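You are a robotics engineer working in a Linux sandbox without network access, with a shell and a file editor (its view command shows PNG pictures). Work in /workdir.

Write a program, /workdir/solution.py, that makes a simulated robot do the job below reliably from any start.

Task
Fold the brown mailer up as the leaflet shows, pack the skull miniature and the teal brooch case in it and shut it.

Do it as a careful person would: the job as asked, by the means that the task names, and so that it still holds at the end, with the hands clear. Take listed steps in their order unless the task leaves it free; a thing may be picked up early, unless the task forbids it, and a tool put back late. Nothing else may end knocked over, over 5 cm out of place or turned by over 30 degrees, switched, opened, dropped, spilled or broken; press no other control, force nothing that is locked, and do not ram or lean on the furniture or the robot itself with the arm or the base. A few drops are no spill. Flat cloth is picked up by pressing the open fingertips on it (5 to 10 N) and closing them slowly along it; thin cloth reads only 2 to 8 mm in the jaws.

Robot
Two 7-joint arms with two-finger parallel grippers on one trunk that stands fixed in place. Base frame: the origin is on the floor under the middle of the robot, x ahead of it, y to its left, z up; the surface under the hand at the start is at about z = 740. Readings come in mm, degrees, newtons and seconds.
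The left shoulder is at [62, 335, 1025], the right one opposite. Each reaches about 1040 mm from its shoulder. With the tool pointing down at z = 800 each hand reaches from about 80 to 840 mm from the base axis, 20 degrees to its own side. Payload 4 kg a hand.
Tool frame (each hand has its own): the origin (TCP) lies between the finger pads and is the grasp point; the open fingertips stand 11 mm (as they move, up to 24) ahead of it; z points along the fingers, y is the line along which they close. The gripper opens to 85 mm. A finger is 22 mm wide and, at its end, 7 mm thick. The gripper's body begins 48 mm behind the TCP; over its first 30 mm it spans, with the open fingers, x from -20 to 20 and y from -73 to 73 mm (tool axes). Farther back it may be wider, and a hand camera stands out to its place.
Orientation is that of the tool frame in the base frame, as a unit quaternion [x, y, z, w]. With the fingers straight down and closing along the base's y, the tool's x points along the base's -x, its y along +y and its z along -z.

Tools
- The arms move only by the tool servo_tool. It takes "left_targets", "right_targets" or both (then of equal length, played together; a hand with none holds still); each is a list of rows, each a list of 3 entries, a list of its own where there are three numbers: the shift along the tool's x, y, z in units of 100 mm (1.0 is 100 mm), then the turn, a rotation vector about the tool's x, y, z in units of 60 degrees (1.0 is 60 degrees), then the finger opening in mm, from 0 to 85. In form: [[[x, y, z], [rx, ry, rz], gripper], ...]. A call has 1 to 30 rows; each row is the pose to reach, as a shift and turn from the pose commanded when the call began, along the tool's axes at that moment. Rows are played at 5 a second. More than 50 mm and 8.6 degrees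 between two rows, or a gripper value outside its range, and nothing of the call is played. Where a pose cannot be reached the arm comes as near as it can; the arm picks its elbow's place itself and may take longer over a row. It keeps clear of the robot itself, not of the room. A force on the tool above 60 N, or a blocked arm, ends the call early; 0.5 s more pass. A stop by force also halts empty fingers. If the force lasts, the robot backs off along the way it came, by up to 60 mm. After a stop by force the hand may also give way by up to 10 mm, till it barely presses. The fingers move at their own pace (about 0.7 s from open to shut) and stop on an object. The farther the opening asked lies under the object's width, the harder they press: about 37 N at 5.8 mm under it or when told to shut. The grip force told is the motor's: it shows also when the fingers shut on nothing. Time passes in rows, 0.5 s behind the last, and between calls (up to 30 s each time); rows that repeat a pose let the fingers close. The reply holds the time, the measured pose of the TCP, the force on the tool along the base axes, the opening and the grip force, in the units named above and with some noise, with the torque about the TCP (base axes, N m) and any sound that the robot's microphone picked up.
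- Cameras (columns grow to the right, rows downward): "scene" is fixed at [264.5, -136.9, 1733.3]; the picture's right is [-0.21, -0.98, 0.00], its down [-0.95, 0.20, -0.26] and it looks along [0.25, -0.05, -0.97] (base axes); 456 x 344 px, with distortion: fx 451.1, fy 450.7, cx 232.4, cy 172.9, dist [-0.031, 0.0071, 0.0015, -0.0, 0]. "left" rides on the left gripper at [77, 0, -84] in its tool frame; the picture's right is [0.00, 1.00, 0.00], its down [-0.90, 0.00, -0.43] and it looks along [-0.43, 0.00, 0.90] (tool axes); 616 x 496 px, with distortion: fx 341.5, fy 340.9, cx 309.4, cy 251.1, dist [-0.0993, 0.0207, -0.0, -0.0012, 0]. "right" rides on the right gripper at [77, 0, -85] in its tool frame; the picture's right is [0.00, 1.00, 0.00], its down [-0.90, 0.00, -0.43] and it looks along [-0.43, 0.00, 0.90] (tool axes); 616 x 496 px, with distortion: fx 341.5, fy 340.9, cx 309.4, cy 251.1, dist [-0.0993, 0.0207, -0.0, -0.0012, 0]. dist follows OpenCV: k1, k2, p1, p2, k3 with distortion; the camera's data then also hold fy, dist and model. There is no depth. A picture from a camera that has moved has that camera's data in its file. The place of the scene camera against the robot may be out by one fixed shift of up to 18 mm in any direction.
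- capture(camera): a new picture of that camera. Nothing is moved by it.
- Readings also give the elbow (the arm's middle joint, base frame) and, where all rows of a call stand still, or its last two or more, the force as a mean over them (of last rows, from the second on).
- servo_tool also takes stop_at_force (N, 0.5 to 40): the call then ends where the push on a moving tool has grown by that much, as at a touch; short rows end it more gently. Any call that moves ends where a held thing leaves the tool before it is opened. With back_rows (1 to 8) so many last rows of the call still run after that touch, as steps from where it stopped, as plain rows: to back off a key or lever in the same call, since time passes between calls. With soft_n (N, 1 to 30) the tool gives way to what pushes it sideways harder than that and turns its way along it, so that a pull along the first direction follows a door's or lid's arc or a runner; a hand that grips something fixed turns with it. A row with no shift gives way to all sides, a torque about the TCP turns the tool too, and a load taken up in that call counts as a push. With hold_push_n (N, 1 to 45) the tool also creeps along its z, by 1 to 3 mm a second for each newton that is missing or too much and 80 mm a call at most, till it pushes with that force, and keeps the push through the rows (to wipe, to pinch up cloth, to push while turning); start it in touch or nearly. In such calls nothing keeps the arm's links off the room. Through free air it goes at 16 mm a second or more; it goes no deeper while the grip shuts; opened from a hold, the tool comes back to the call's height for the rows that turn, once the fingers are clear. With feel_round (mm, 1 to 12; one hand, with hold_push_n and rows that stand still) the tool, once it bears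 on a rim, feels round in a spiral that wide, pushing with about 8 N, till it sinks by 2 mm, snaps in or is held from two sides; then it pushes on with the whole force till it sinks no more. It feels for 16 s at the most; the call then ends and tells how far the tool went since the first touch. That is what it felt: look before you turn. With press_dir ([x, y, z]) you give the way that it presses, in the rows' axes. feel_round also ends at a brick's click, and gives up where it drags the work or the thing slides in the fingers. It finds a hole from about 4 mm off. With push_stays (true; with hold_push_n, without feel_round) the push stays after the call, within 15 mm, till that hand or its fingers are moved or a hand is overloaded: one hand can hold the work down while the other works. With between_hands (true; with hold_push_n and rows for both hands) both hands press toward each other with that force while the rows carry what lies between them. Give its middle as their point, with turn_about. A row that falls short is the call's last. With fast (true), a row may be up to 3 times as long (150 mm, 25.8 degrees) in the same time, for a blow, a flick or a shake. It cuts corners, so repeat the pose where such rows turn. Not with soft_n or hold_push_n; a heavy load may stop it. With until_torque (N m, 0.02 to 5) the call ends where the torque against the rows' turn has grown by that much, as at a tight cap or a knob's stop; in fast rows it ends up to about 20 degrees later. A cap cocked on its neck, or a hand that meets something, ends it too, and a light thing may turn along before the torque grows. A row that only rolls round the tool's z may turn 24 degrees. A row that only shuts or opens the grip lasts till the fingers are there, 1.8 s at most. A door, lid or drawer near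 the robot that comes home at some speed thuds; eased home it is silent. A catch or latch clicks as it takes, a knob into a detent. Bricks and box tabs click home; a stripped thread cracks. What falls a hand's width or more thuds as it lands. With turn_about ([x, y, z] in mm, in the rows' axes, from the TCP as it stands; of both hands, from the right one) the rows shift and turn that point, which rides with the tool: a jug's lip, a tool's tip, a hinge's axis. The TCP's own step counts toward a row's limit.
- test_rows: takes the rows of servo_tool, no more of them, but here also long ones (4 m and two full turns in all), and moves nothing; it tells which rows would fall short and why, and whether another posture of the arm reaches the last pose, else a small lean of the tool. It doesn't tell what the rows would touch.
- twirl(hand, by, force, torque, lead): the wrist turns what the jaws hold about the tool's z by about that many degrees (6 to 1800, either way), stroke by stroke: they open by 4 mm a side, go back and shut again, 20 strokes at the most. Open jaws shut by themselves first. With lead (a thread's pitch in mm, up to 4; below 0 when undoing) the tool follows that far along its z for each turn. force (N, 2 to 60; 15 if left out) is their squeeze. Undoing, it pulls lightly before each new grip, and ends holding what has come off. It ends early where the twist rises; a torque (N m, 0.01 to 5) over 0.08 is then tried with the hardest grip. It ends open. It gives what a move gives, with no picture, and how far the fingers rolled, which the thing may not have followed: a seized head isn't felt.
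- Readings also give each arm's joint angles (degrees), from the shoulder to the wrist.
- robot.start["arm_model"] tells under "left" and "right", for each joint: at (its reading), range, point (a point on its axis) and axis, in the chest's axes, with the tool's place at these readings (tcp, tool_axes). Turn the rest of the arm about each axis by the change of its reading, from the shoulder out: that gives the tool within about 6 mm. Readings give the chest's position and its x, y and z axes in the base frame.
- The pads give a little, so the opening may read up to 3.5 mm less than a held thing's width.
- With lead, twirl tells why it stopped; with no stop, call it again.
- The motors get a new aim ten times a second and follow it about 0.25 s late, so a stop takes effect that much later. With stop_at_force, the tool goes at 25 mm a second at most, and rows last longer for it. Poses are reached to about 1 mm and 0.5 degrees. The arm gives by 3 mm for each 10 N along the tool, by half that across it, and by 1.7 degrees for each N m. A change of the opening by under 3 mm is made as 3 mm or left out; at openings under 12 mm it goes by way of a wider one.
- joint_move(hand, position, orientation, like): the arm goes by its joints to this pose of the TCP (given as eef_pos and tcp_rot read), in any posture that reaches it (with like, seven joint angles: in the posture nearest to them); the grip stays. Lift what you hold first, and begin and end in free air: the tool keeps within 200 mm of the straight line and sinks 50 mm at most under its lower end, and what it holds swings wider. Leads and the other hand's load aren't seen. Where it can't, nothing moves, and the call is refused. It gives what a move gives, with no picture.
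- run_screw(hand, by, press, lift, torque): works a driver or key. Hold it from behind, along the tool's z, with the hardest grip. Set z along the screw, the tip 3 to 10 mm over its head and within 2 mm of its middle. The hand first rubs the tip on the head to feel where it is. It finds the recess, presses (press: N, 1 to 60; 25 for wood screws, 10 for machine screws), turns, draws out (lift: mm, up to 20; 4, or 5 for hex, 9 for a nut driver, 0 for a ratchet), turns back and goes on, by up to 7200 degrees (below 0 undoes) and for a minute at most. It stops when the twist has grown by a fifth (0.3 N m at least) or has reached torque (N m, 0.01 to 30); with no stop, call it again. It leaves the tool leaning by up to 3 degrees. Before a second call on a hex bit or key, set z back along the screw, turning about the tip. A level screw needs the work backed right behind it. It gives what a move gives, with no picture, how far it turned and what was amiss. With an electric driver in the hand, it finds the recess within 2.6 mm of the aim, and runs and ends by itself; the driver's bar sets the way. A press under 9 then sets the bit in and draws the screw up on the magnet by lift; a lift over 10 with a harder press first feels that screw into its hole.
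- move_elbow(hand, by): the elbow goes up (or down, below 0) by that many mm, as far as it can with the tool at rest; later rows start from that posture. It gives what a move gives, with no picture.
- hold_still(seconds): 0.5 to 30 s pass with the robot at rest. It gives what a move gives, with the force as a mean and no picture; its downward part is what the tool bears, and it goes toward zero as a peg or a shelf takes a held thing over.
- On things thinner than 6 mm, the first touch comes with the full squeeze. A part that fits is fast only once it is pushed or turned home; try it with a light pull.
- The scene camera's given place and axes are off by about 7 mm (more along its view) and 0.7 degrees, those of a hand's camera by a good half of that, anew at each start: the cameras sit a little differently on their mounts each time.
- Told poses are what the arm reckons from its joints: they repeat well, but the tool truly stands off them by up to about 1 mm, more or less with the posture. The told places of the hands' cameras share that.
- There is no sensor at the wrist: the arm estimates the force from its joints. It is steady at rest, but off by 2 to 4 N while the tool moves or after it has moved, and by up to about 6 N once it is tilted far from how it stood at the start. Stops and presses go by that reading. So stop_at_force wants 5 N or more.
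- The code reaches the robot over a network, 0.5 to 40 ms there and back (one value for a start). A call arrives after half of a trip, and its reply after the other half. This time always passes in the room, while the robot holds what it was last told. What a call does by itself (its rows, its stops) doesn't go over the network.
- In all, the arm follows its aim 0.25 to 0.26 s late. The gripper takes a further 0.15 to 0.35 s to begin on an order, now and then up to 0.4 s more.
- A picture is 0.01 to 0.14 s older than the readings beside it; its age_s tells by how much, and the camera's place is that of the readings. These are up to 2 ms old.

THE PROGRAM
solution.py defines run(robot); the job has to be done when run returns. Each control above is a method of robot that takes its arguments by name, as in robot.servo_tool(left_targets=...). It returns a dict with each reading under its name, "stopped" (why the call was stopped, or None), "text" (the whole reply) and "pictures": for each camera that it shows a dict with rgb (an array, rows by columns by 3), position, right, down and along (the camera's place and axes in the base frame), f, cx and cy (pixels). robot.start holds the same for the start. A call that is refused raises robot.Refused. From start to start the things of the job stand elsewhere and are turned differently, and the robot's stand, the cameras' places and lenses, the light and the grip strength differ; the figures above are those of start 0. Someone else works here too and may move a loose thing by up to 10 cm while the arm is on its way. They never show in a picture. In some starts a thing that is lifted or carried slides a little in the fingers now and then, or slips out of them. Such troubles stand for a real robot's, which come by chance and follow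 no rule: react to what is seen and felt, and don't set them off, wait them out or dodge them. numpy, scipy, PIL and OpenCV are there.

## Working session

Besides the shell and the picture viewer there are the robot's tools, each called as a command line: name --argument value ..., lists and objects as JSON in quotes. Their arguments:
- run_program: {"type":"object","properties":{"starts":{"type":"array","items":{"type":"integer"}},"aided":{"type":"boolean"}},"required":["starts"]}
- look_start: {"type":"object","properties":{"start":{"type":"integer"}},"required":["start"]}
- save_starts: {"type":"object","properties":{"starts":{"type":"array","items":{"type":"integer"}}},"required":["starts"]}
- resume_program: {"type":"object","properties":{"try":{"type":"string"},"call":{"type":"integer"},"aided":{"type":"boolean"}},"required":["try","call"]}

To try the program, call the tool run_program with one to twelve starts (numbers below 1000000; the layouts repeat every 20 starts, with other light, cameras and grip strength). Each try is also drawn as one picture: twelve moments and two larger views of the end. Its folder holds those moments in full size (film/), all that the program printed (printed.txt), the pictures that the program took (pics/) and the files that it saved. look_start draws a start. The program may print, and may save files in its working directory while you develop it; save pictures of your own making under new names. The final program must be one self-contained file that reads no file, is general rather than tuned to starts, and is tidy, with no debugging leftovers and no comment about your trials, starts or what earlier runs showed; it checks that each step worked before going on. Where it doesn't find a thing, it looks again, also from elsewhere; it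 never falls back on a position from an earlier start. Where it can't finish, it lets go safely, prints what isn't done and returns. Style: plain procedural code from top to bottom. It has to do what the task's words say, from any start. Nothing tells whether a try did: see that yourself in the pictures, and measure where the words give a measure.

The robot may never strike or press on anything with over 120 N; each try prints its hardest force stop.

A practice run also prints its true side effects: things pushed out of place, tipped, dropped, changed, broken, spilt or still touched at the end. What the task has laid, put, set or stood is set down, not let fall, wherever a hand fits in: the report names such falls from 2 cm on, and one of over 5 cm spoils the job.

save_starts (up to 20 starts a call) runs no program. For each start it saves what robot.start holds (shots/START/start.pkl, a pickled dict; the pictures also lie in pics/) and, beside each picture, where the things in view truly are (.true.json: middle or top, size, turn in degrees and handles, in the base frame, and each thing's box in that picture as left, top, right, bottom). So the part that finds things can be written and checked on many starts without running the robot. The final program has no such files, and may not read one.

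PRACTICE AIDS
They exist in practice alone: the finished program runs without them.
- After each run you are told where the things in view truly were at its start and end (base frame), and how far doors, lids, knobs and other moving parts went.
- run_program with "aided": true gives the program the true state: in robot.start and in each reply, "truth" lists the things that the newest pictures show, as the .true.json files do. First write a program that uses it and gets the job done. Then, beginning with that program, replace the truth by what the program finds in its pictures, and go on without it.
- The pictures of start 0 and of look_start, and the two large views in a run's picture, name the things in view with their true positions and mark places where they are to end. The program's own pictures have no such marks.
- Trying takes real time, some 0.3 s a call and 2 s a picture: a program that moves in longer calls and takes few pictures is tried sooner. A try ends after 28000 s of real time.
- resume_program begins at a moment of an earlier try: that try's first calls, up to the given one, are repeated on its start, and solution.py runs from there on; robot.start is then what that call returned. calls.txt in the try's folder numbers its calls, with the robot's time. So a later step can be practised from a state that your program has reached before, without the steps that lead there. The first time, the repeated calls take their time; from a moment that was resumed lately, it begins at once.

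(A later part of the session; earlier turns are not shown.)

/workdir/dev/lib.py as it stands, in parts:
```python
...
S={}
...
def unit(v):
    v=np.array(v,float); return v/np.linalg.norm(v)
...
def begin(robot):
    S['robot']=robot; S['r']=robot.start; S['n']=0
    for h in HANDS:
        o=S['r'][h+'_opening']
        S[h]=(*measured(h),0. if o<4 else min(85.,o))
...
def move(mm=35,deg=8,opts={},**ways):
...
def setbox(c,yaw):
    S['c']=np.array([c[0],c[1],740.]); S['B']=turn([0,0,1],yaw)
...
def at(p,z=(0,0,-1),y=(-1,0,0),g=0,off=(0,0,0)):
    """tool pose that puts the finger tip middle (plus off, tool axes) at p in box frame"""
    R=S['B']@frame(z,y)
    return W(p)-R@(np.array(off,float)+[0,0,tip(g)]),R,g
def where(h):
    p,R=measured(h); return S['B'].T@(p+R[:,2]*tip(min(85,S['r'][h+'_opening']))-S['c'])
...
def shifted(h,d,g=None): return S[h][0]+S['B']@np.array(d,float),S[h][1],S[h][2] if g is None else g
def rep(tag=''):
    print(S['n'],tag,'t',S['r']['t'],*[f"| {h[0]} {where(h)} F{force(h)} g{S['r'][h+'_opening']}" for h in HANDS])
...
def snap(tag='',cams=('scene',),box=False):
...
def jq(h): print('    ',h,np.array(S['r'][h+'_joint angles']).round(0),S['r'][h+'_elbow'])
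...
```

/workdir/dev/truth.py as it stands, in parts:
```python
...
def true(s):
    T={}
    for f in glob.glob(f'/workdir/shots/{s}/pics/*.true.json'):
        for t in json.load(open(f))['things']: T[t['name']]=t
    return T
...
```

```bash
cd /workdir; cat dev/model.py; cat dev/cam.py; cat dev/sheet.py; cat dev/truth.py; cat solution.py
```

```text
import numpy as np, cv2, pickle
from scipy.spatial.transform import Rotation as Rot
from lib import turn, frame, tip, unit
TH=2.8
def mir(p): return [(-u,v) for u,v in p][::-1]
def sym(p): return p+mir(p)
EAR=[(80,54),(123,54),(125.5,57),(125.5,90),(102,106),(80,106)]
WING=[(71.5,111),(80,112.5),(90,117.5),(100,125.5),(110,138),(120,154),(120,185),(71.5,201.5)]
PAN={'floor':(None,None,None,sym([(83.2,-51.5),(83.2,51.5)])),
 'FW':('floor',(0,-51.5),(-1,0),sym([(80,-108.7),(80,-51.5)])),
 'BW':('floor',(0,51.5),(1,0),sym([(80,51.5),(80,109.5)])),
 'L':('BW',(0,109.5),(1,0),sym([(71.5,109.5),(71.5,208.9)])),
 'TF':('L',(0,208.9),(1,0),sym([(67,208.9),(67,240),(61,254),(47,260)]))}
for s,n in((1,'R'),(-1,'L')):
    f=(lambda p:p) if s>0 else mir
    PAN[n+'FE']=('FW',(80*s,0),(0,-s),f([(u,-v) for u,v in EAR][::-1]))
    PAN[n+'BE']=('BW',(80*s,0),(0,-s),f(EAR))
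    PAN[n+'LW']=('L',(71.5*s,0),(0,-s),f(WING))
    PAN[n+'OW']=('floor',(83.2*s,0),(0,-s),f([(83.2,-52.5),(141.3,-52.5),(141.3,52.5),(83.2,52.5)]))
    PAN[n+'WT']=(n+'OW',(141.3*s,0),(0,-s),f([(141.3,-48.5),(148.2,-48.5),(148.2,48.5),(141.3,48.5)]))
    PAN[n+'IW']=(n+'WT',(148.2*s,0),(0,-s),f([(148.2,-48),(202.2,-45),(202.2,45),(148.2,48)]))
def panel_poses(ang):
    T={}
    for n,(par,piv,ax,poly) in PAN.items():
        if par is None: T[n]=(np.eye(3),np.array([0,0,TH/2])); continue
        R0,t0=T[par]; R=turn([ax[0],ax[1],0],ang.get(n,0)+1e-9); p=np.array([*piv,0.])
        T[n]=(R0@R,t0+R0@(p-R@p))
    return T
def hull_pts(poly,hx,d=3):
    poly=np.array(poly,float); o=[]
    for a,b in zip(poly,np.roll(poly,-1,0)):
        for f in np.linspace(0,1,max(2,int(np.linalg.norm(b-a)/d)+1)):
            for x in np.linspace(-hx,hx,max(2,int(2*hx/d/1.3)+1)): o.append([x,*(a+(b-a)*f)])
    return np.array(o)
def bar(a,b,r):
    a=np.array(a,float);b=np.array(b,float);t=unit(b-a)*r;n=np.array([t[1],-t[0]])
    return [a-t,a+n,b+n,b+t,b-n,a-n]
def cyl(r,z0,z1,d=8):
    return np.array([[r*np.cos(t),r*np.sin(t),z] for t in np.linspace(0,6.283,int(6.283*r/d)) for z in np.linspace(z0,z1,int(abs(z1-z0)/d)+2)])
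_G={}
def gripper(g):
    g=round(g)
    if g in _G: return _G[g]
    t=tip(g); y=g/2; P={}
    th=(85-g)/85*0.8; dr=np.array([30.6+31.5*np.cos(th)+3.76*np.sin(th),-83.5+31.5*np.sin(th)-3.76*np.cos(th)])
    one={'pad':hull_pts([(y,t),(y+7.5,t),(y+7.5,t-37.5),(y,t-37.5)],11,2),
     'fol':hull_pts([(y+7.5,t-6),(y+13,t-22),(y+20,t-38),(y+32,t-48),(y+32,t-56),(y+2,t-50),(y+2,t-37)],12),
     'link':np.vstack([hull_pts(bar((y+25.5,t-51),dr,7),11,4),hull_pts(bar((13.2,-77.5),(y+7.5,t-44.5),6),19.5,4),hull_pts(bar((30.6,-83.5),dr,7),11,4)])}
    for k,v in one.items(): P[k+'+']=v; P[k+'-']=v*[1,-1,1]
    P['palm']=hull_pts([(-15,-48),(15,-48),(38,-78),(-38,-78)],20,4)
    P['base']=cyl(38,-78,-150,5)
    c=hull_pts([(-14,0),(14,0),(14,-28),(-14,-28)],14,5)@turn([0,1,0],-25.5).T+[77,0,-84]
    P['cam']=np.vstack([c,hull_pts([(-8,-105),(8,-105),(8,-112),(-8,-112)],20,5)+[55,0,0]])
    P['wrist']=np.vstack([cyl(46,-150,-350),hull_pts([(-48,-150),(48,-150),(48,-190),(-48,-190)],22,8)+[58,0,0]])
    _G[g]=P; return P
def sdf2(poly,q):
    poly=np.array(poly,float); d=np.full(len(q),1e9); ins=np.ones(len(q),bool)
    for a,b in zip(poly,np.roll(poly,-1,0)):
        e=b-a; w=q-a; t=np.clip(w@e/(e@e),0,1); d=np.minimum(d,np.linalg.norm(w-t[:,None]*e,axis=1)); ins&=(e[0]*w[:,1]-e[1]*w[:,0])>=-1e-6
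    return np.where(ins,-d,d)
def clearance(pose,ang,lim=6,other=None):
    """pose in box frame -> list of (dist, gripper part, panel)"""
    p,R,g=pose; T=panel_poses(ang); out=[]
    for k,pts in gripper(g).items():
        X=pts@R.T+p
        if X[:,2].min()<lim: out.append((round(X[:,2].min(),1),k,'table'))
        for n,(Rp,tp) in T.items():
            q=(X-tp)@Rp; m=np.abs(q[:,2])<lim+TH
            if not m.any(): continue
            q=q[m]; d2=sdf2(PAN[n][3],q[:,:2]); dz=np.abs(q[:,2])-TH/2
            d=np.hypot(np.maximum(d2,0),np.maximum(dz,0))+np.minimum(np.maximum(d2,dz),0)
            if d.min()<lim: out.append((round(d.min(),1),k,n))
    if other is not None:
        from scipy.spatial import cKDTree
        A=np.vstack(list(gripper(g).values()))@R.T+p; B=np.vstack(list(gripper(other[2]).values()))@other[1].T+other[0]
        d=cKDTree(A).query(B)[0].min()
        if d<40: out.append((round(d,1),'hand','hand'))
    return sorted(out)
def show(cl):
    best={}
    for d,k,n in cl: best.setdefault((k[:-1] if k[-1] in'+-' and k[:3]!='pad' else k,n),d)
    return ' '.join(f'{k}/{n}:{d:g}' for (k,n),d in best.items())
def draw(poses,ang,views=((20,30),(90,10),(0,89)),sc=1.1,size=(420,380),ctr=(0,0,70)):
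    T=panel_poses(ang); ims=[]
    for az,el in views:
        V=turn([1,0,0],el-90)@turn([0,0,1],-az); im=np.full((size[1],size[0],3),255,np.uint8); items=[]
        pr=lambda X:((X-ctr)@V.T)
        px=lambda Y:np.c_[size[0]/2+Y[:,0]*sc,size[1]/2-Y[:,1]*sc].astype(np.int32)
        for n,(Rp,tp) in T.items():
            Y=pr(np.c_[np.array(PAN[n][3]),np.zeros(len(PAN[n][3]))]@Rp.T+tp); cv2.polylines(im,[px(Y)],True,(30,90,160),1,cv2.LINE_AA)
        for (p,R,g),col in zip(poses,((0,130,0),(160,0,0))):
            for k,pts in gripper(g).items():
                cv2.polylines(im,[cv2.convexHull(px(pr(pts@R.T+p)))],True,(0,0,255) if k[:3]=='pad' else col,1,cv2.LINE_AA)
        ims.append(im)
    return np.hstack(ims)
# ---- arm
AM=pickle.load(open('/workdir/shots/0/start.pkl','rb'))['arm_model']
def fk(h,q):
    m=AM[h]; R=np.eye(3); t=np.zeros(3); ax=[];pt=[]
    for i in range(7):
        a=np.array(m['axis'][i]);p=np.array(m['point'][i]); ax.append(R@a); pt.append(R@p+t)
        Ri=Rot.from_rotvec(unit(a)*np.radians(q[i]-m['at'][i])).as_matrix(); t=t+R@(p-Ri@p); R=R@Ri
    o=np.array([0,0,1024.8])
    return R@m['tcp']+t+o, R@np.array(m['tool_axes']).T, np.array(ax), np.array(pt)+o
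def ik(h,p,R,q,n=30,pull=None):
    q=np.array(q,float); rg=np.array(AM[h]['range'])
    for it in range(n):
        p0,R0,ax,pt=fk(h,q); e=np.r_[(p-p0)/300,Rot.from_matrix(R@R0.T).as_rotvec()]
        if np.linalg.norm(e)<1e-3 and pull is None: break
        J=np.vstack([np.cross(ax,p0-pt).T/300,ax.T]); w=np.ones(7)
        for _ in range(3):
            Jw=J*w; Ji=Jw.T@np.linalg.inv(Jw@Jw.T+1e-3*np.eye(6)); dq=np.degrees(Ji@e)
            if pull is not None and it<n-5: dq=dq+(np.eye(7)-Ji@Jw)@(w*pull(q))
            dq*=min(1,15/max(1e-9,np.abs(dq).max())); bad=((q+dq<rg[:,0])|(q+dq>rg[:,1]))&(w>0)
            if not bad.any(): break
            w[bad]=0
        q=np.clip(q+dq,rg[:,0],rg[:,1])
    p0,R0,ax,pt=fk(h,q)
    return q,np.linalg.norm(p-p0)+np.degrees(Rot.from_matrix(R@R0.T).magnitude()),pt[3]
def postures(h,p,R,n=40,seed=0):
    """IK solutions near joint3=0 for both wrist flips"""
    rs=np.random.RandomState(seed); out={}
    pull=lambda q:np.array([0,0,-0.3*q[2],0,0,0,0])
    for i in range(n):
        q=np.array([rs.uniform(-30,40),45,0,80,rs.uniform(-170,170),rs.uniform(-100,100),rs.uniform(-170,170)])
        q,e,el=ik(h,p,R,q,50,pull)
        if e<1 and q[1]>0:
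            k=(q[5]>0,q[4]>0 and abs(q[4])>120,q[6]>0 and abs(q[6])>120)
            if k not in out or abs(q[2])<abs(out[k][0][2]): out[k]=(q,el)
    return list(out.values())
import numpy as np, cv2
def project(pic,P):
    d=np.asarray(P,float)-pic['position']
    z=d@pic['along']; z=np.where(z>1,z,np.nan)
    x=d@pic['right']/z; y=d@pic['down']/z
    k1,k2,p1,p2,k3=pic['dist']; r2=x*x+y*y; r2=np.where(r2<2.2,r2,np.nan)
    f=1+k1*r2+k2*r2*r2+k3*r2**3
    u=pic['f']*(x*f+2*p1*x*y+p2*(r2+2*x*x))+pic['cx']; v=pic['fy']*(y*f+p1*(r2+2*y*y)+2*p2*x*y)+pic['cy']
    return np.stack([u,v],-1)
def ortho(pic,c,yaw,ur,vr,res,z=742.):
    a=np.radians(yaw); U=np.array([np.cos(a),np.sin(a),0]); V=np.array([-np.sin(a),np.cos(a),0])
    u,v=np.meshgrid(np.arange(ur[0],ur[1],res),np.arange(vr[1],vr[0],-res))
    P=np.array([c[0],c[1],z])+u[...,None]*U+v[...,None]*V
    m=np.nan_to_num(project(pic,P),nan=-9).astype(np.float32)
    return cv2.remap(pic['rgb'],m[...,0],m[...,1],cv2.INTER_CUBIC)
import sys,glob,cv2,numpy as np,os
# usage: sheet.py [run] [pattern] [cols] [scale] [crop x0,y0,x1,y1] [slice a:b:c]
a=sys.argv[1:]+['']*6
run=sorted(glob.glob('/workdir/runs/*'),key=lambda p:int(os.path.basename(p).split('_')[0]))[-1] if a[0] in('','-') else glob.glob('/workdir/runs/'+a[0]+'*')[0]
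fs=sorted(glob.glob(run+'/'+(a[1] or 's*.png'))); cols=int(a[2] or 4); sc=float(a[3] or 1)
if a[5]: fs=fs[slice(*[int(x) if x else None for x in a[5].split(':')])]
ims=[]
for f in fs:
    im=cv2.imread(f)
    if a[4] and a[4]!='-': x0,y0,x1,y1=map(int,a[4].split(',')); im=im[y0:y1,x0:x1]
    im=cv2.resize(im,None,fx=sc,fy=sc,interpolation=cv2.INTER_CUBIC if sc>1 else cv2.INTER_AREA)
    if ims: im=cv2.resize(im,ims[0].shape[1::-1])
    cv2.putText(im,os.path.basename(f)[:-4],(3,14),0,0.5,(0,255,255),1); ims.append(im)
while len(ims)%cols: ims.append(ims[0]*0)
cv2.imwrite('/workdir/view/s.png',np.vstack([np.hstack(ims[i:i+cols]) for i in range(0,len(ims),cols)])); print(run,len(fs))
import json,glob,pickle,numpy as np
def true(s):
    T={}
    for f in glob.glob(f'/workdir/shots/{s}/pics/*.true.json'):
        for t in json.load(open(f))['things']: T[t['name']]=t
    return T
def load(s): return pickle.load(open(f'/workdir/shots/{s}/start.pkl','rb'))
import sys; sys.path.insert(0,'/workdir/dev')
from lib import *
from model import panel_poses
def run(robot):
    begin(robot); setbox([530,126],-93)
    move(left=[shifted('left',(0,0,0),0)]*2,right=[shifted('right',(0,0,0),0)]*2)
    jmove('left',at((-130,168,130),(0,0,-1),(0,1,0)),[10,55,0,60,0,65,-100]); jq('left')
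    hold('right',(55,165,0),(-0.25,0.2,-1),(-1,0,0),0,6); rep('hold'); jq('right')
    P=edge_lift('left',(-71.5,168.5),(-1,0),48.5,(0,1,0),11); snap()
    def wingpose(a,wa,g=0,la=0,r=26,n=0,psi=15):
        Rp,tp=panel_poses({'BW':a,'LLW':wa,'L':la})['LLW']
        R=frame(Rp@[1,-np.tan(np.radians(psi)),0],Rp@[0,0,-1]); p=Rp@[-71.5-r,164,n]+tp-R[:,2]*tip(g)
        return wpose(p,R,g)
    move(mm=5,left=[P(34,52)]); 
    move(left=[P(60,55),wingpose(0,45,30,r=85,n=-5),wingpose(0,45,30,r=60,n=-8)]); rep('free'); snap(); jq('left')
    move(mm=5,left=[wingpose(0,45,30,r=40,n=-3),wingpose(0,45,30,r=24,n=6)]); rep('around'); snap()
    move(mm=5,left=[wingpose(0,45,0,r=20)]*3); rep('pinched'); snap()
    move(right=[shifted('right',(0,0,40))])
    hold('right',(160,0,0),(0,0,-1),(-1,0,0),50); rep('hold'); jq('right')
    path=[(10,45),(20,45),(40,45),(60,40),(90,15),(110,0),(130,-10),(150,-20),(165,-25),(172,-25)]
    A_=np.array(path)
    prev=0
    for stop in (40,90,130,160,170):
        move(mm=10,left=[wingpose(a,np.interp(a,*A_.T),r=20) for a in range(prev+2,stop+1,4 if stop<170 else 2)]+[wingpose(stop,np.interp(stop,*A_.T),r=20)]); rep(f'fold {stop}'); jq('left'); snap(cams=('scene','right')); prev=stop
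    move(mm=10,left=[wingpose(a,np.interp(a,*A_.T),r=20) for a in range(166,93,-4)]); rep('back'); snap(); jq('left')
    move(left=[wingpose(94,10,40,r=20)]*3+[wingpose(94,10,40,r=80)]); rep('free'); snap(cams=('scene','left'))
```

View /workdir/start0/pics/000_scene.png

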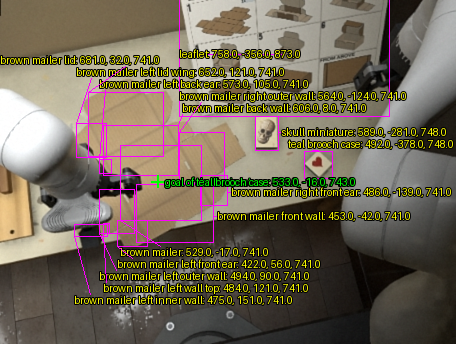

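```bash
cd /workdir; cat runs/011_start2/printed.txt | cut -c1-250; ls runs/011_start2 runs/011_start2/pics | head -60; cat shots/0/pics/000_scene.true.json | head -c 3000
```

```text
     left [  8.  54.   1.  48.  -1.  78. -94.] [399.9, 290.0, 1270.1]
5 hold t 21.3 | l [-129.8  168.2  129.9] F[-0.4  0.3 -0.1] g0.0 | r [ 54.3 165.3   5.1] F[ 1.7 -2.9  7.1] g0.0
     right [ 15.  69. -39.  56.  40.  49. 129.] [439.1, -238.0, 1182.0]
8 in t 26.6 | l [-128.5  169.5    0.2] F[-4.7  0.3  2.7] g0.0 | r [ 54.7 165.3   5.6] F[ 0.2 -0.7  0.5] g0.0
9 lift t 31.1 | l [-106.2  169.1   38.5] F[-0.7 -0.1 -1.5] g0.0 | r [ 54.5 165.1   5.4] F[-0.4 -0.6  0.7] g0.0
10 SNAP  ([530.0, 121.0, 742.0], -93.0, 0) LLW=1
   ! 12 ['left hand out of reach, approached as far as the arm can: row 7 (row 7: joint 4 at its end (1 is at the shoulder); short by 3.0 mm and 8.0 degrees)']
12 free t 37.9 | l [-140.2  160.8   53.6] F[-0.1 -0.4  1. ] g16.0 | r [ 54.5 165.1   5.4] F[-0.4 -0.7  0.6] g0.0
13 SNAP  ([530.0, 121.0, 742.0], -93.0, 0) LLW=1
     left [   0.   84.  -74.    2.   61.  111. -125.] [478.0, 339.8, 1072.1]
   ! 14 ['left hand out of reach, approached as far as the arm can: row 1 (row 1: joint 4 at its end (1 is at the shoulder); short by 3.0 mm and 3.0 degrees)']
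14 around t 39.2 | l [-138.   159.1   52.3] F[-0.8 -0.   1.4] g30.0 | r [ 54.5 165.1   5.4] F[-0.3 -0.5  0.7] g0.0
15 SNAP  ([530.0, 121.0, 742.0], -93.0, 0) LLW=1
   ! 16 ['left hand out of reach, approached as far as the arm can: row 2 (row 2: joint 4 at its end (1 is at the shoulder); short by 5.0 mm and 4.0 degrees)']
16 pinched t 42.2 | l [-133.7  157.1   48.3] F[0.4 0.4 1.3] g24.0 | r [ 54.5 165.1   5.4] F[-0.4 -0.7  0.8] g0.0
17 SNAP  ([530.0, 121.0, 742.0], -93.0, 0) LLW=1
21 hold t 49.5 | l [-133.4  156.5   49.1] F[-0.   0.1  1.5] g24.0 | r [159.1   1.1   2.6] F[ 0.8 -3.9 12.1] g51.2
     right [ 14.  57. -36.  83.  38.  53. 116.] [401.9, -255.0, 1258.9]
   ! 22 ['left hand out of reach, approached as far as the arm can: row 1 (row 1: joint 4 at its end (1 is at the shoulder); short by 5.0 mm and 4.0 degrees)']
22 fold 40 t 50.9 | l [-129.   155.    46.2] F[-0.6 -1.3  0.8] g0.0 | r [159.    1.1   2.6] F[ 0.9 -3.9 12.1] g51.2
     left [  -3.   86.  -85.    6.   65.  110. -137.] [477.8, 364.1, 1060.9]
24 SNAP  ([530.0, 121.0, 741.0], -93.0, 0) LLW=1
25 fold 90 t 55.9 | l [-91.4  46.4 114.4] F[ 0.  -0.1  0.2] g0.0 | r [159.    1.1   2.6] F[ 0.7 -3.9 12.1] g51.2
     left [ -61.  106.  -93.   93.   40.   50. -109.] [246.2, 690.1, 912.0]
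27 SNAP  ([530.0, 121.0, 741.0], -93.0, 0) LLW=1
28 fold 130 t 58.6 | l [-92.2 -17.6  90.2] F[ 1.4 -0.4  2.1] g0.0 | r [159.    1.1   2.6] F[ 0.7 -3.9 12. ] g51.2
     left [ -60.  112. -100.   91.   45.   68.  -66.] [246.2, 677.0, 876.0]
30 SNAP  ([530.0, 121.0, 741.0], -93.0, 0) 
31 fold 160 t 61.0 | l [-90.6 -51.2  48.2] F[ 0.2 -0.5  0.8] g0.0 | r [159.    1.2   2.6] F[ 0.7 -3.9 12.2] g51.2
     left [-66. 109. -93. 104.  56.  59. -44.] [212.2, 699.1, 891.2]
33 SNAP  ([530.0, 121.0, 741.0], -93.0, 0) 
34 fold 170 t 62.8 | l [-90.2 -57.9  30.2] F[ 1.2 -1.2  2.1] g0.0 | r [159.    1.2   2.6] F[ 0.9 -3.8 12.3] g51.2
     left [-70. 110. -88. 109.  59.  52. -34.] [187.0, 707.9, 890.1]
36 SNAP  ([530.0, 121.0, 741.0], -93.0, 0) 
37 back t 67.2 | l [-91.5  40.1 113.2] F[ 0.7 -2.3  0.6] g0.0 | r [159.    1.2   2.6] F[ 0.7 -3.7 12.5] g51.2
38 SNAP  ([530.0, 121.0, 741.0], -93.0, 0) LLW=1
     left [-61.  98. -82.  92.  20.  48. -88.] [255.0, 699.0, 972.1]
39 free t 68.7 | l [-150.7   30.2  113. ] F[ 0.6 -1.   0.6] g40.0 | r [159.    1.2   2.6] F[ 0.9 -3.3 11.7] g51.2
41 SNAP  ([530.0, 121.0, 741.0], -93.0, 0) 
runs/011_start2:
calls.txt
film
film.png
pics
printed.txt
s010_scene.png
s013_scene.png
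s015_scene.png
s017_scene.png
s023_scene.png
s024_right.png
s026_scene.png
s027_right.png
s029_scene.png
s030_right.png
s032_scene.png
s033_right.png
s035_scene.png
s036_right.png
s038_scene.png
s040_scene.png
s041_left.png
solution.py

runs/011_start2/pics:
000_left.json
000_left.png
000_right.json
000_right.png
000_scene.json
000_scene.png
013_scene.json
013_scene.png
017_scene.json
017_scene.png
019_scene.json
019_scene.png
021_scene.json
021_scene.png
028_scene.json
028_scene.png
029_right.json
029_right.png
031_scene.json
031_scene.png
032_right.json
032_right.png
034_scene.json
034_scene.png
035_right.json
035_right.png
037_scene.json
037_scene.png
038_right.json
038_right.png
040_scene.json
040_scene.png
041_right.json
041_right.png
{"time_s": 0.0, "things": [{"name": "brown mailer", "centre": [529.0, -17.0, 741.0], "size": [166.0, 103.0, 3.0], "yaw": -72.0, "tilt": 0, "foot_top_z": [740.0, 743.0], "box": [120, 145, 201, 220]}, {"name": "skull miniature", "centre": [589.0, -281.0, 748.0], "size": [50.0, 75.0, 17.0], "yaw": -102.0, "tilt": 0, "foot_top_z": [740.0, 757.0], "box": [255, 116, 278, 150]}, {"name": "brown mailer inside", "top": [533.0, -16.0, 743.0], "size": [122.0, 76.0], "yaw": -72.0}, {"name": "teal brooch case", "centre": [492.0, -378.0, 748.0], "size": [45.0, 45.0, 17.0], "yaw": -57.0, "tilt": 0, "foot_top_z": [740.0, 757.0], "box": [304, 151, 332, 178]}, {"name": "brown mailer left front ear", "centre": [422.0, 56.0, 741.0], "handles": [[421.0, 73.0, 741.0]], "moves": "turns", "axis": [0.95, 0.31, 0.0], "pivot": [427.0, 34.0, 741.0], "now": -0.0, "shut_open": [90.0, 0.0], "box": [117, 220, 147, 246]}, {"name": "brown mailer left outer wall", "centre": [494.0, 90.0, 741.0], "moves": "turns", "axis": [0.95, 0.31, 0.0], "pivot": [503.0, 62.0, 741.0],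 "now": -0.0, "shut_open": [90.0, 0.0], "box": [99, 189, 134, 233]}, {"name": "brown mailer left wall top", "centre": [484.0, 121.0, 741.0], "moves": "turns", "axis": [0.95, 0.31, 0.0], "pivot": [486.0, 118.0, 741.0], "now": -0.0, "shut_open": [90.0, 0.0], "box": [103, 223, 109, 233]}, {"name": "brown mailer front wall", "centre": [453.0, -42.0, 741.0], "moves": "turns", "axis": [-0.31, 0.95, 0.0], "pivot": [480.0, -33.0, 741.0], "now": 0.0, "shut_open": [90.0, 0.0], "box": [136, 184, 213, 242]}, {"name": "brown mailer left inner wall", "centre": [475.0, 151.0, 741.0], "handles": [[468.0, 171.0, 741.0]], "moves": "turns", "axis": [0.95, 0.31, 0.0], "pivot": [483.0, 124.0, 741.0], "now": -0.0, "shut_open": [90.0, 0.0], "box": [74, 224, 107, 236]}, {"name": "brown mailer left back ear", "centre": [573.0, 105.0, 741.0], "handles": [[564.0, 120.0, 741.0]], "moves": "turns", "axis": [0.95, 0.31, 0.0], "pivot": [582.0, 84.0, 741.0], "now": 0.0, "shut_open": [90.0, 0.0], "box": [99, 159, 111, 173]}, {"name": "brown mailer back wall", "centre": [606.0, 8.0, 741.0], "moves": "turns", "axis": [0.31, -0.95, 0.0], "pivot": [578.0, -1.0, 741.0], "now": -0.0, "shut_open": [90.0, 0.0], "box": [103, 125, 178, 175]}, {"name": "leaflet", "centre": [758.0, -356.0, 873.0], "size": [420.0, 193.0, 265.0], "yaw": -90.0, "tilt": 0, "foot_top_z": [740.0, 1005.0], "box": [179, -5, 389, 116]}, {"name": "brown mailer right front ear", "centre": [486.0, -139.0, 741.0], "handles": [[494.0, -154.0, 741.0]], "moves": "turns", "axis": [-0.95, -0.31, 0.0], "pivot": [477.0, -118.0, 741.0], "now": -0.0, "shut_open": [90.0, 0.0], "box": [200, 175, 227, 205]}, {"name": "brown mailer right outer wall", "centre": [564.0, -124.0, 741.0], "moves": "turns", "axis": [-0.95, -0.31, 0.0], "pivot": [555.0, -96.0, 741.0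], "now": -0.0, "shut_open": [90.0, 0.0], "box": [179, 132, 224, 183]}, {"name": "brown mailer left lid wing", "centre": [652.0, 121.0, 741.0], "h
```

View /workdir/start0/pics/000_right.png

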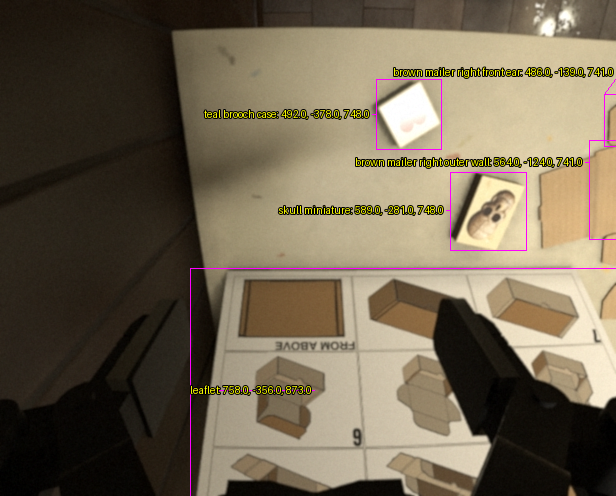

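```bash
cd /workdir/dev; cat base.py; python3 -c "
from truth import *
for s in range(20):
    T=true(s); m=T['brown mailer']
    o=[(n[:14],t.get('centre'),t.get('size'),t.get('yaw')) for n,t in T.items() if 'mailer' not in n]
    print(s,m['centre'][:2],m['yaw'],' | '.join(f'{n} {c[0]:.0f},{c[1]:.0f} {y}' for n,c,z,y in sorted(o) if c))
print([(n,t.get('centre'),t.get('size')) for s in range(20) for n,t in true(s).items() if 'mailer' not in n and 'skull' not in n and 'teal' not in n][:14])
"
```

```text
import numpy as np, cv2, pickle, os
from scipy.spatial.transform import Rotation as Rot, Slerp

def pose(r,h):
    return np.array(r[h+'_eef_pos'],float), Rot.from_quat(r[h+'_tcp_rot']).as_matrix()
def frame(z,y):
    z=np.array(z,float); z/=np.linalg.norm(z); y=np.array(y,float); y=y-z*(y@z); y/=np.linalg.norm(y)
    return np.column_stack([np.cross(y,z),y,z])
class Arms:
    def __init__(s,robot):
        s.robot=robot; s.r=robot.start
        s.p={};s.R={};s.g={}
        for h in('left','right'):
            s.p[h],s.R[h]=pose(s.r,h); s.g[h]=min(85,s.r[h+'_opening'])
    def go(s,h,p,R=None,g=None,step=45,**kw):
        p=np.array(p,float); R=s.R[h] if R is None else R; g=s.g[h] if g is None else g
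        while True:
            d=s.R[h].T@(p-s.p[h]); w=Rot.from_matrix(s.R[h].T@R).as_rotvec(degrees=True)
            n=max(1,int(np.ceil(max(np.linalg.norm(d)/step,np.linalg.norm(w)/8))))
            m=min(n,30)
            rows=[[list(d*i/n/100),list(w*i/n/60),g] for i in range(1,m+1)]
            s.r=s.robot.servo_tool(**{h+'_targets':rows},**kw)
            s.p[h]=s.p[h]+s.R[h]@d*m/n; s.R[h]=s.R[h]@Rot.from_rotvec(w*m/n,degrees=True).as_matrix(); s.g[h]=g
            if m==n or s.r['stopped']: return s.r
0 [529.0, -17.0] -72.0 leaflet 758,-356 -90.0 | skull miniatur 589,-281 -102.0 | teal brooch ca 492,-378 -57.0
1 [624.0, -6.0] -90.0 leaflet 788,-354 -88.0 | skull miniatur 575,-276 144.0 | teal brooch ca 537,-388 -15.0
2 [530.0, 126.0] -93.0 skull miniatur 478,-167 -86.0 | teal brooch ca 535,-252 -50.0
3 [565.0, 19.0] -81.0 press platen 598,305 0.0 | skull miniatur 563,-308 -136.0 | teal brooch ca 471,-172 39.0
4 [514.0, 47.0] -98.0 leaflet 788,-297 -90.0 | skull miniatur 503,-239 139.0 | teal brooch ca 616,-188 -43.0
5 [527.0, 42.0] -57.0 skull miniatur 568,-224 -106.0 | teal brooch ca 479,-192 63.0
6 [514.0, -21.0] -78.0 leaflet 721,-416 -96.0 | skull miniatur 500,-289 171.0 | teal brooch ca 468,-408 24.0
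7 [597.0, 99.0] -94.0 leaflet 771,-253 -97.0 | press platen 598,405 0.0 | skull miniatur 571,-261 143.0 | teal brooch ca 553,-165 123.0
8 [519.0, 53.0] -72.0 skull miniatur 582,-351 -111.0 | teal brooch ca 615,-234 -103.0
9 [534.0, 51.0] -64.0 press platen 598,405 0.0 | skull miniatur 509,-217 -139.0 | teal brooch ca 616,-231 44.0
10 [625.0, 102.0] -50.0 press platen 598,355 0.0 | skull miniatur 593,-342 26.0 | teal brooch ca 493,-152 -137.0
11 [534.0, 82.0] -112.0 press platen 598,355 0.0 | skull miniatur 486,-250 -107.0 | teal brooch ca 557,-138 98.0
12 [593.0, 97.0] 153.0 press platen 598,355 0.0 | skull miniatur 555,-234 -17.0 | teal brooch ca 462,-343 -7.0
13 [561.0, 29.0] -60.0 leaflet 802,-325 -90.0 | skull miniatur 514,-322 -105.0 | teal brooch ca 615,-260 86.0
14 [579.0, -43.0] -56.0 press platen 598,255 0.0 | skull miniatur 511,-284 176.0 | teal brooch ca 633,-298 124.0
15 [591.0, 65.0] -80.0 leaflet 802,-325 -90.0 | press platen 598,355 0.0 | skull miniatur 518,-284 -144.0 | teal brooch ca 501,-114 -95.0
16 [546.0, -17.0] -106.0 skull miniatur 556,-278 -129.0 | teal brooch ca 574,-388 111.0
17 [524.0, 87.0] -83.0 leaflet 802,-325 -90.0 | skull miniatur 491,-180 -111.0 | teal brooch ca 635,-248 -77.0
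18 [589.0, 18.0] -86.0 leaflet 802,-325 -90.0 | skull miniatur 520,-220 -165.0 | teal brooch ca 613,-260 87.0
19 [501.0, 57.0] -88.0 press platen 598,355 0.0 | skull miniatur 529,-359 -44.0 | teal brooch ca 606,-151 -180.0
[('leaflet', [758.0, -356.0, 873.0], [420.0, 193.0, 265.0]), ('leaflet', [788.0, -354.0, 873.0], [420.0, 193.0, 265.0]), ('press platen', [598.0, 305.0, 761.0], [268.0, 82.0, 42.0]), ('leaflet', [788.0, -297.0, 873.0], [420.0, 193.0, 265.0]), ('leaflet', [721.0, -416.0, 873.0], [420.0, 193.0, 265.0]), ('press platen', [598.0, 405.0, 761.0], [268.0, 82.0, 42.0]), ('leaflet', [771.0, -253.0, 873.0], [420.0, 193.0, 265.0]), ('press platen', [598.0, 405.0, 761.0], [268.0, 82.0, 42.0]), ('press platen', [598.0, 355.0, 761.0], [268.0, 82.0, 42.0]), ('press platen', [598.0, 355.0, 761.0], [268.0, 82.0, 42.0]), ('press platen', [598.0, 355.0, 761.0], [268.0, 82.0, 42.0]), ('leaflet', [802.0, -325.0, 873.0], [420.0, 193.0, 265.0]), ('press platen', [598.0, 255.0, 761.0], [268.0, 82.0, 42.0]), ('press platen', [598.0, 355.0, 761.0], [268.0, 82.0, 42.0])]
```

```bash
cd /workdir; cat >> dev/lib.py <<'E'
def press(h,p,z=(0,0,-1),y=(-1,0,0),g=50,n=15):
    move(**{h:[at(np.array(p)+[0,0,40],z,y,g),at(np.array(p)+[0,0,9],z,y,g)]})
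    move(mm=2,**{h:[at(np.array(p)+[0,0,-5],z,y,g)]},opts=dict(stop_at_force=6))
    move(**{h:[S[h]]*5},opts=dict(hold_push_n=n,push_stays=True,press_dir=(S[h][1].T@[0,0,-1.]).tolist()))
def lean(du,dv): 
    """hand body leans toward (du,dv) degrees"""
    return unit([-np.tan(np.radians(du)),-np.tan(np.radians(dv)),-1])
E
cat > solution.py <<'E'
import sys; sys.path.insert(0,'/workdir/dev')
from lib import *
def run(robot):
    begin(robot); setbox([530,126],-93)
    move(left=[at((-200,-60,200),g=0)])
    press('right',(45,30,0),g=50,n=10); rep('pressed'); snap()
    setbox([470,100],-90); p=at((45,30,0),g=50); p[0][2]=S['right'][0][2]
    move(mm=8,deg=3,right=[p],opts=dict(hold_push_n=10,push_stays=True)); rep('slid'); snap()
    move(right=[S['right']]*4,opts=dict(hold_push_n=18,push_stays=True)); rep('held'); jq('right')
    z=lean(-20,-10)
    move(left=[at((-50,-95,30),z)]); jq('left')
    for d in (-8,-20,-35):
        move(mm=4,left=[at((-50,-95,d),z)]); rep(f'down {d}'); snap()
        move(mm=10,left=[at((-50,-95,20),z)]); snap()
E
```

```text
(no output)
```

run_program --starts '[2]' --aided true

```text
start 2: the program ran to its end; ended at 27 s after 21 calls; force stops 0; side effects: art mailer is still touched; art mailer right side is still touched; picture: runs/012_start2/film.png
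truly, at the start (base frame, mm): brown mailer middle [530.0, 126.0, 741.0], turned -93.0 degrees; skull miniature middle [478.0, -167.0, 748.0], turned -86.0 degrees; brown mailer inside top [534.0, 126.0, 743.0], turned -93.0 degrees; teal brooch case middle [535.0, -252.0, 748.0], turned -50.0 degrees; brown mailer left outer wall middle [537.0, 238.0, 741.0], turned to -0.0 degrees (shut 90.0, open 0.0); brown mailer left front ear middle [457.0, 233.0, 741.0], turned to -0.0 degrees (shut 90.0, open 0.0); brown mailer front wall middle [450.0, 131.0, 741.0], turned to 0.0 degrees (shut 90.0, open 0.0); brown mailer left wall top middle [539.0, 271.0, 741.0], turned to -0.0 degrees (shut 90.0, open 0.0); brown mailer left back ear middle [615.0, 224.0, 741.0], turned to 0.0 degrees (shut 90.0, open 0.0); brown mailer back wall middle [611.0, 121.0, 741.0], turned to -0.0 degrees (shut 90.0, open 0.0); brown mailer left inner wall middle [541.0, 302.0, 741.0], turned to -0.0 degrees (shut 90.0, open 0.0); brown mailer right front ear middle [445.0, 28.0, 741.0], turned to -0.0 degrees (shut 90.0, open 0.0); brown mailer right outer wall middle [524.0, 14.0, 741.0], turned to -0.0 degrees (shut 90.0, open 0.0); brown mailer right back ear middle [603.0, 19.0, 741.0], turned to 0.0 degrees (shut 90.0, open 0.0); brown mailer left lid wing middle [695.0, 209.0, 741.0], turned to 0.0 degrees (shut 90.0, open 0.0); brown mailer lid middle [689.0, 117.0, 741.0], turned to -0.0 degrees (shut 90.0, open 0.0)
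truly, at the end (base frame, mm): brown mailer middle [488.0, 117.0, 741.0], turned -94.0 degrees; skull miniature middle [478.0, -167.0, 748.0], turned -86.0 degrees; brown mailer inside top [492.0, 117.0, 743.0], turned -94.0 degrees; brown mailer right outer wall middle [481.0, 5.0, 741.0], turned to 0.0 degrees (shut 90.0, open 0.0); brown mailer front wall middle [408.0, 122.0, 742.0], turned to 0.7 degrees (shut 90.0, open 0.0); brown mailer right back ear middle [560.0, 10.0, 742.0], turned to 1.4 degrees (shut 90.0, open 0.0); brown mailer back wall middle [568.0, 112.0, 742.0], turned to 0.1 degrees (shut 90.0, open 0.0); brown mailer left front ear middle [415.0, 224.0, 742.0], turned to 1.2 degrees (shut 90.0, open 0.0); brown mailer right wall top middle [479.0, -28.0, 742.0], turned to 0.0 degrees (shut 90.0, open 0.0); brown mailer right front ear middle [402.0, 20.0, 742.0], turned to 1.0 degrees (shut 90.0, open 0.0); brown mailer right inner wall middle [477.0, -59.0, 742.0], turned to -0.0 degrees (shut 90.0, open 0.0); brown mailer right lid wing middle [641.0, 14.0, 742.0], turned to 1.4 degrees (shut 90.0, open 0.0); brown mailer left outer wall middle [495.0, 229.0, 742.0], turned to -0.0 degrees (shut 90.0, open 0.0); brown mailer lid middle [647.0, 107.0, 742.0], turned to 0.0 degrees (shut 90.0, open 0.0); brown mailer left wall top middle [497.0, 261.0, 742.0], turned to 0.0 degrees (shut 90.0, open 0.0); brown mailer left back ear middle [573.0, 214.0, 742.0], turned to 0.2 degrees (shut 90.0, open 0.0)
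truly, parts that move: brown mailer left outer wall turns from 90 (shut) to 0 (open) degrees: -0 at the start, -0.1 to -0 on the way, -0 at the end; brown mailer left front ear turns from 90 (shut) to 0 (open) degrees: -0 at the start, -0 to 1.2 on the way, 1.2 at the end; brown mailer front wall turns from 90 (shut) to 0 (open) degrees: 0 at the start, -27.1 to 0.7 on the way, 0.7 at the end; brown mailer left wall top turns from 90 (shut) to 0 (open) degrees: -0 at the start, -0 to -0 on the way, 0 at the end; brown mailer left back ear turns from 90 (shut) to 0 (open) degrees: 0 at the start, 0 to 0.2 on the way, 0.2 at the end; brown mailer back wall turns from 90 (shut) to 0 (open) degrees: -0 at the start, -0 to 3.5 on the way, 0.1 at the end; brown mailer left inner wall turns from 90 (shut) to 0 (open) degrees: -0 at the start, -0 to -0 on the way, -0 at the end; brown mailer right front ear turns from 90 (shut) to 0 (open) degrees: -0 at the start, -0 to 1 on the way, 1 at the end
4 pressed t 8.6 | l [-199.8  -60.5  200.2] F[ 0.4 -0.6 -0.4] g0.0 | r [44.2 29.9  2.8] F[ 3.1 -2.  10.8] g50.4
5 SNAP  ([530.0, 126.0, 741.0], -93.0, 0) 
6 slid t 10.8 | l [-228.8   10.1  200.1] F[ 0.6 -0.7  0.1] g0.0 | r [43.4 35.3  2.6] F[-2.   5.7  8.4] g50.4
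7 SNAP  ([491.0, 115.0, 741.0], -94.0, 0) 
8 held t 12.1 | l [-228.8   10.   200.2] F[ 0.5 -0.5  0.5] g0.0 | r [43.1 35.3  2.3] F[ 1.2  2.6 18.2] g51.6
     right [ 23.  61. -38.  74.  39.  58. 113.] [399.9, -195.9, 1233.0]
     left [ -7.  34. -28. 138.  18.  -4. 148.] [290.0, 362.9, 1376.1]
10 down -8 t 16.7 | l [-50.  -95.4  -3.4] F[-0.5 -0.7 11.4] g0.0 | r [42.7 34.9  3.2] F[ 0.5  2.9 18.8] g51.6
11 SNAP  ([491.0, 115.0, 743.0], -93.0, 1) BW=1 FW=-9
13 SNAP  ([491.0, 115.0, 741.0], -93.0, 0) 
14 down -20 t 20.4 | l [-49.6 -93.6 -12.9] F[-1.4 -1.8 17.2] g0.0 | r [41.2 32.9  5.5] F[-1.1  1.2 19.1] g51.6
15 SNAP  ([489.0, 116.0, 747.0], -93.0, 4) BW=4 FW=-27 LFE=1 RBE=1 RFE=1 RLW=1 ROW=2
17 SNAP  ([490.0, 116.0, 742.0], -93.0, 0) LFE=1 RBE=1 RFE=1 RLW=1
18 down -35 t 25.1 | l [-49.9 -96.1 -34.5] F[ 1.2 -2.6  2.3] g0.0 | r [42.3 31.   2.5] F[ 0.2 -2.3 17.3] g51.2
19 SNAP  ([487.0, 117.0, 742.0], -93.0, 1) FW=-4 LFE=1 RBE=1 RFE=1 RLW=1
21 SNAP  ([488.0, 117.0, 741.0], -94.0, 0) FW=1 LFE=1 RBE=1 RFE=1 RLW=1
```

```bash
cd /workdir; cat >> dev/lib.py <<'E'
UP=np.array([0,0,1.])
def sweep(h,hinge,out,length,y,half,top=174,pen=5,r2=42,marks=()):
    hinge=np.array([*hinge,0.]); out=np.array([*out,0.])
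    z=out*np.sin(np.radians(2))-UP
    P=lambda r,w:at(hinge+out*(r+half)+UP*w,z,y,0)
    move(**{h:[P(length+7,40),P(length+7,8)]})
    move(mm=2,**{h:[P(length+7,-6)]},opts=dict(stop_at_force=6)); w0=where(h)[2]
    move(mm=1.5,**{h:[P(length+7,w0-1.0),P(length-pen,w0-1.0)]}); rep('in')
    def arc(a):
        r=np.interp(a,[0,40,90],[length-pen,length-pen,r2]); a=np.radians(a)
        return P(r*np.cos(a)+1.4*np.sin(a),w0+1.4+r*np.sin(a)-1.4*np.cos(a))
    a0=0
    for a1 in (*marks,top):
        move(mm=8,**{h:[arc(a) for a in np.linspace(a0,a1,int((a1-a0)/(3 if a0<40 else 8))+2)[1:]]}); rep(f'arc {a1}'); a0=a1
        if marks: snap()
    return P
E
cat > solution.py <<'E'
import sys; sys.path.insert(0,'/workdir/dev')
from lib import *
def run(robot):
    begin(robot); setbox([589,18],-86)
    move(left=[at((-200,-60,200),g=0)])
    press('right',(55,32,0),z=lean(5,0),g=30,n=18); rep('pressed'); snap(); jq('right')
    P=sweep('left',(-55,-51.5),(0,-1),57.2,(-1,0,0),11,marks=(40,90,140,165)); jq('left')
    move(left=[shifted('left',(0,-20,30)),shifted('left',(-30,-70,90)),at((-200,-60,200),g=0)]); snap(cams=('scene','left'))
    move(right=[shifted('right',(0,0,100))]); snap(box=True)
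    move(right=[at((0,-51.5,90),y=(0,1,0),g=50)]); jq('right')
    move(right=[at((0,-51.5,15),y=(0,1,0),g=50)])
    move(right=[at((0,-51.5,15),y=(0,1,0),g=0)]*5); rep('pinch'); snap(cams=('scene','left'))
    for w in (30,60,110):
        move(mm=10,right=[at((0,-51.5,15+w),y=(0,1,0),g=0)]); rep('up'); snap(cams=('scene','left'))
    move(mm=10,right=[at((0,-51.5,15),y=(0,1,0),g=0)]); rep('down'); snap(cams=('scene','left'))
E
```

```text
(no output)
```

run_program --starts '[18]' --aided true

```text
start 18: the program ran to its end; ended at 43 s after 40 calls; force stops 0; side effects: none; picture: runs/013_start18/film.png
truly, at the start (base frame, mm): brown mailer middle [589.0, 18.0, 741.0], turned -86.0 degrees; skull miniature middle [520.0, -220.0, 748.0], turned -165.0 degrees; brown mailer inside top [593.0, 19.0, 743.0], turned -86.0 degrees; teal brooch case middle [613.0, -260.0, 748.0], turned 87.0 degrees; brown mailer right inner wall middle [600.0, -158.0, 741.0], turned to -0.0 degrees (shut 90.0, open 0.0); brown mailer right front ear middle [517.0, -89.0, 741.0], turned to -0.0 degrees (shut 90.0, open 0.0); brown mailer left front ear middle [504.0, 116.0, 741.0], turned to -0.0 degrees (shut 90.0, open 0.0); brown mailer right wall top middle [598.0, -126.0, 741.0], turned to -0.0 degrees (shut 90.0, open 0.0); brown mailer front wall middle [509.0, 13.0, 741.0], turned to 0.0 degrees (shut 90.0, open 0.0); brown mailer right outer wall middle [596.0, -94.0, 741.0], turned to -0.0 degrees (shut 90.0, open 0.0); brown mailer left outer wall middle [583.0, 131.0, 741.0], turned to -0.0 degrees (shut 90.0, open 0.0); brown mailer left wall top middle [581.0, 163.0, 741.0], turned to -0.0 degrees (shut 90.0, open 0.0); brown mailer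 left inner wall middle [579.0, 194.0, 741.0], turned to -0.0 degrees (shut 90.0, open 0.0); leaflet middle [802.0, -325.0, 873.0], turned -90.0 degrees; brown mailer left back ear middle [662.0, 125.0, 741.0], turned to 0.0 degrees (shut 90.0, open 0.0); brown mailer right back ear middle [675.0, -79.0, 741.0], turned to 0.0 degrees (shut 90.0, open 0.0)
truly, at the end (base frame, mm): brown mailer middle [592.0, 23.0, 741.0], turned -87.0 degrees; brown mailer inside top [596.0, 23.0, 743.0], turned -87.0 degrees; teal brooch case middle [613.0, -260.0, 748.0], turned 87.0 degrees; brown mailer front wall middle [512.0, 19.0, 742.0], turned to 0.3 degrees (shut 90.0, open 0.0); brown mailer right front ear middle [518.0, -83.0, 742.0], turned to 0.0 degrees (shut 90.0, open 0.0); brown mailer left front ear middle [508.0, 121.0, 742.0], turned to 0.0 degrees (shut 90.0, open 0.0); brown mailer right outer wall middle [597.0, -90.0, 742.0], turned to 0.1 degrees (shut 90.0, open 0.0); brown mailer left outer wall middle [586.0, 135.0, 742.0], turned to 0.0 degrees (shut 90.0, open 0.0); brown mailer back wall middle [672.0, 27.0, 742.0], turned to 0.0 degrees (shut 90.0, open 0.0); brown mailer right wall top middle [599.0, -122.0, 742.0], turned to -0.0 degrees (shut 90.0, open 0.0); brown mailer left wall top middle [585.0, 167.0, 742.0], turned to -0.0 degrees (shut 90.0, open 0.0); brown mailer right back ear middle [676.0, -76.0, 742.0], turned to 0.1 degrees (shut 90.0, open 0.0); brown mailer left back ear middle [666.0, 129.0, 742.0], turned to 0.0 degrees (shut 90.0, open 0.0); brown mailer right inner wall middle [601.0, -153.0, 742.0], turned to -0.0 degrees (shut 90.0, open 0.0); brown mailer left inner wall middle [583.0, 199.0, 742.0], turned to -0.0 degrees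 (shut 90.0, open 0.0); brown mailer lid middle [751.0, 31.0, 742.0], turned to -0.0 degrees (shut 90.0, open 0.0)
truly, parts that move: brown mailer right inner wall turns from 90 (shut) to 0 (open) degrees: -0 at the start, -0 to -0 on the way, -0 at the end; brown mailer right front ear turns from 90 (shut) to 0 (open) degrees: -0 at the start, -0 to -0 on the way, 0 at the end; brown mailer left front ear turns from 90 (shut) to 0 (open) degrees: -0 at the start, -0 to -0 on the way, 0 at the end; brown mailer right wall top turns from 90 (shut) to 0 (open) degrees: -0 at the start, -0 to -0 on the way, -0 at the end; brown mailer front wall turns from 90 (shut) to 0 (open) degrees: 0 at the start, 0 to 1.4 on the way, 0.3 at the end; brown mailer right outer wall turns from 90 (shut) to 0 (open) degrees: -0 at the start, -0 to 0.1 on the way, 0.1 at the end; brown mailer left outer wall turns from 90 (shut) to 0 (open) degrees: -0 at the start, -0 to -0 on the way, 0 at the end; brown mailer left wall top turns from 90 (shut) to 0 (open) degrees: -0 at the start, -0 to -0 on the way, -0 at the end
4 pressed t 8.2 | l [-200.4  -60.4  200.3] F[-0.5 -0.8 -1.1] g0.0 | r [55.7 32.   3.2] F[ 3.9 -6.6 18.2] g30.8
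5 SNAP  ([590.0, 18.0, 741.0], -87.0, 0) 
     right [  9.  66. -41.  62.  38.  62. 137.] [437.9, -279.0, 1202.0]
8 in t 15.6 | l [ -55.  -117.2    0.2] F[-2.5 -6.9  3.3] g0.0 | r [57.2 33.5  2.4] F[ 4.5 -3.7 16.1] g31.3
9 arc 40 t 19.7 | l [ -55.3 -103.6   32.9] F[-1.3 -1.7 -0.7] g0.0 | r [58.  35.1  1.7] F[ 5.  -1.9 17.8] g31.3
10 SNAP  ([593.0, 22.0, 741.0], -87.0, 0) FW=1
11 arc 90 t 21.7 | l [-54.5 -64.5  42.3] F[-1.7 -1.7  0.3] g0.0 | r [57.9 35.3  1.7] F[ 5.5 -1.9 17.8] g30.8
12 SNAP  ([593.0, 22.0, 741.0], -87.0, 0) FW=1
13 arc 140 t 23.7 | l [-54.6 -31.6  28.3] F[ 1.2 -1.8 -0.7] g0.0 | r [57.8 35.3  1.6] F[ 5.4 -1.8 17.8] g30.8
14 SNAP  ([593.0, 22.0, 741.0], -87.0, 0) FW=1
15 arc 165 t 25.1 | l [-54.4 -22.6  12. ] F[ 3.  -1.9  0.5] g0.0 | r [57.7 35.4  1.6] F[ 5.4 -1.6 17.8] g31.3
16 SNAP  ([593.0, 22.0, 741.0], -87.0, 0) FW=1
17 arc 174 t 26.0 | l [-54.1 -21.4   6.2] F[ 1.4 -3.   0.9] g0.0 | r [57.6 35.4  1.6] F[ 5.2 -1.6 17.7] g31.3
18 SNAP  ([593.0, 22.0, 741.0], -87.0, 0) FW=1
     left [ 18.  54. -17.  76.  16.  54. 139.] [387.0, 231.9, 1270.9]
21 SNAP  ([593.0, 22.0, 741.0], -87.0, 0) FW=1
23 SNAP  ([592.0, 23.0, 742.0], -87.0, 0) FW=1
     right [ 25.  51. -21.  69.  18.  62.  46.] [357.9, -195.8, 1289.9]
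26 pinch t 36.2 | l [-193.   -66.2  198.7] F[-1.5 -1.3 -1.9] g0.0 | r [  0.  -51.5   2.8] F[-0.4  0.9  0.5] g0.0
28 SNAP  ([592.0, 23.0, 741.0], -87.0, 0) 
29 up t 37.5 | l [-193.   -66.2  198.7] F[-1.5 -1.3 -1.8] g0.0 | r [  0.2 -51.8  32.8] F[-0.5  0.4 -1.1] g0.0
31 SNAP  ([592.0, 23.0, 741.0], -87.0, 0) 
32 up t 38.7 | l [-193.   -66.2  198.7] F[-1.5 -1.3 -1.9] g0.0 | r [  0.1 -51.6  62.4] F[-1.6 -0.1 -0.8] g0.0
34 SNAP  ([592.0, 23.0, 741.0], -87.0, 0) 
35 up t 40.3 | l [-193.   -66.2  198.7] F[-1.5 -1.3 -1.8] g0.0 | r [  1.  -51.2 113.5] F[-0.  -0.8 -0.7] g0.0
37 SNAP  ([592.0, 23.0, 741.0], -87.0, 0) 
38 down t 43.2 | l [-193.   -66.2  198.7] F[-1.5 -1.2 -1.9] g0.0 | r [ -0.1 -51.2   2.9] F[0.7 0.8 0.3] g0.0
40 SNAP  ([592.0, 23.0, 741.0], -87.0, 0)
```

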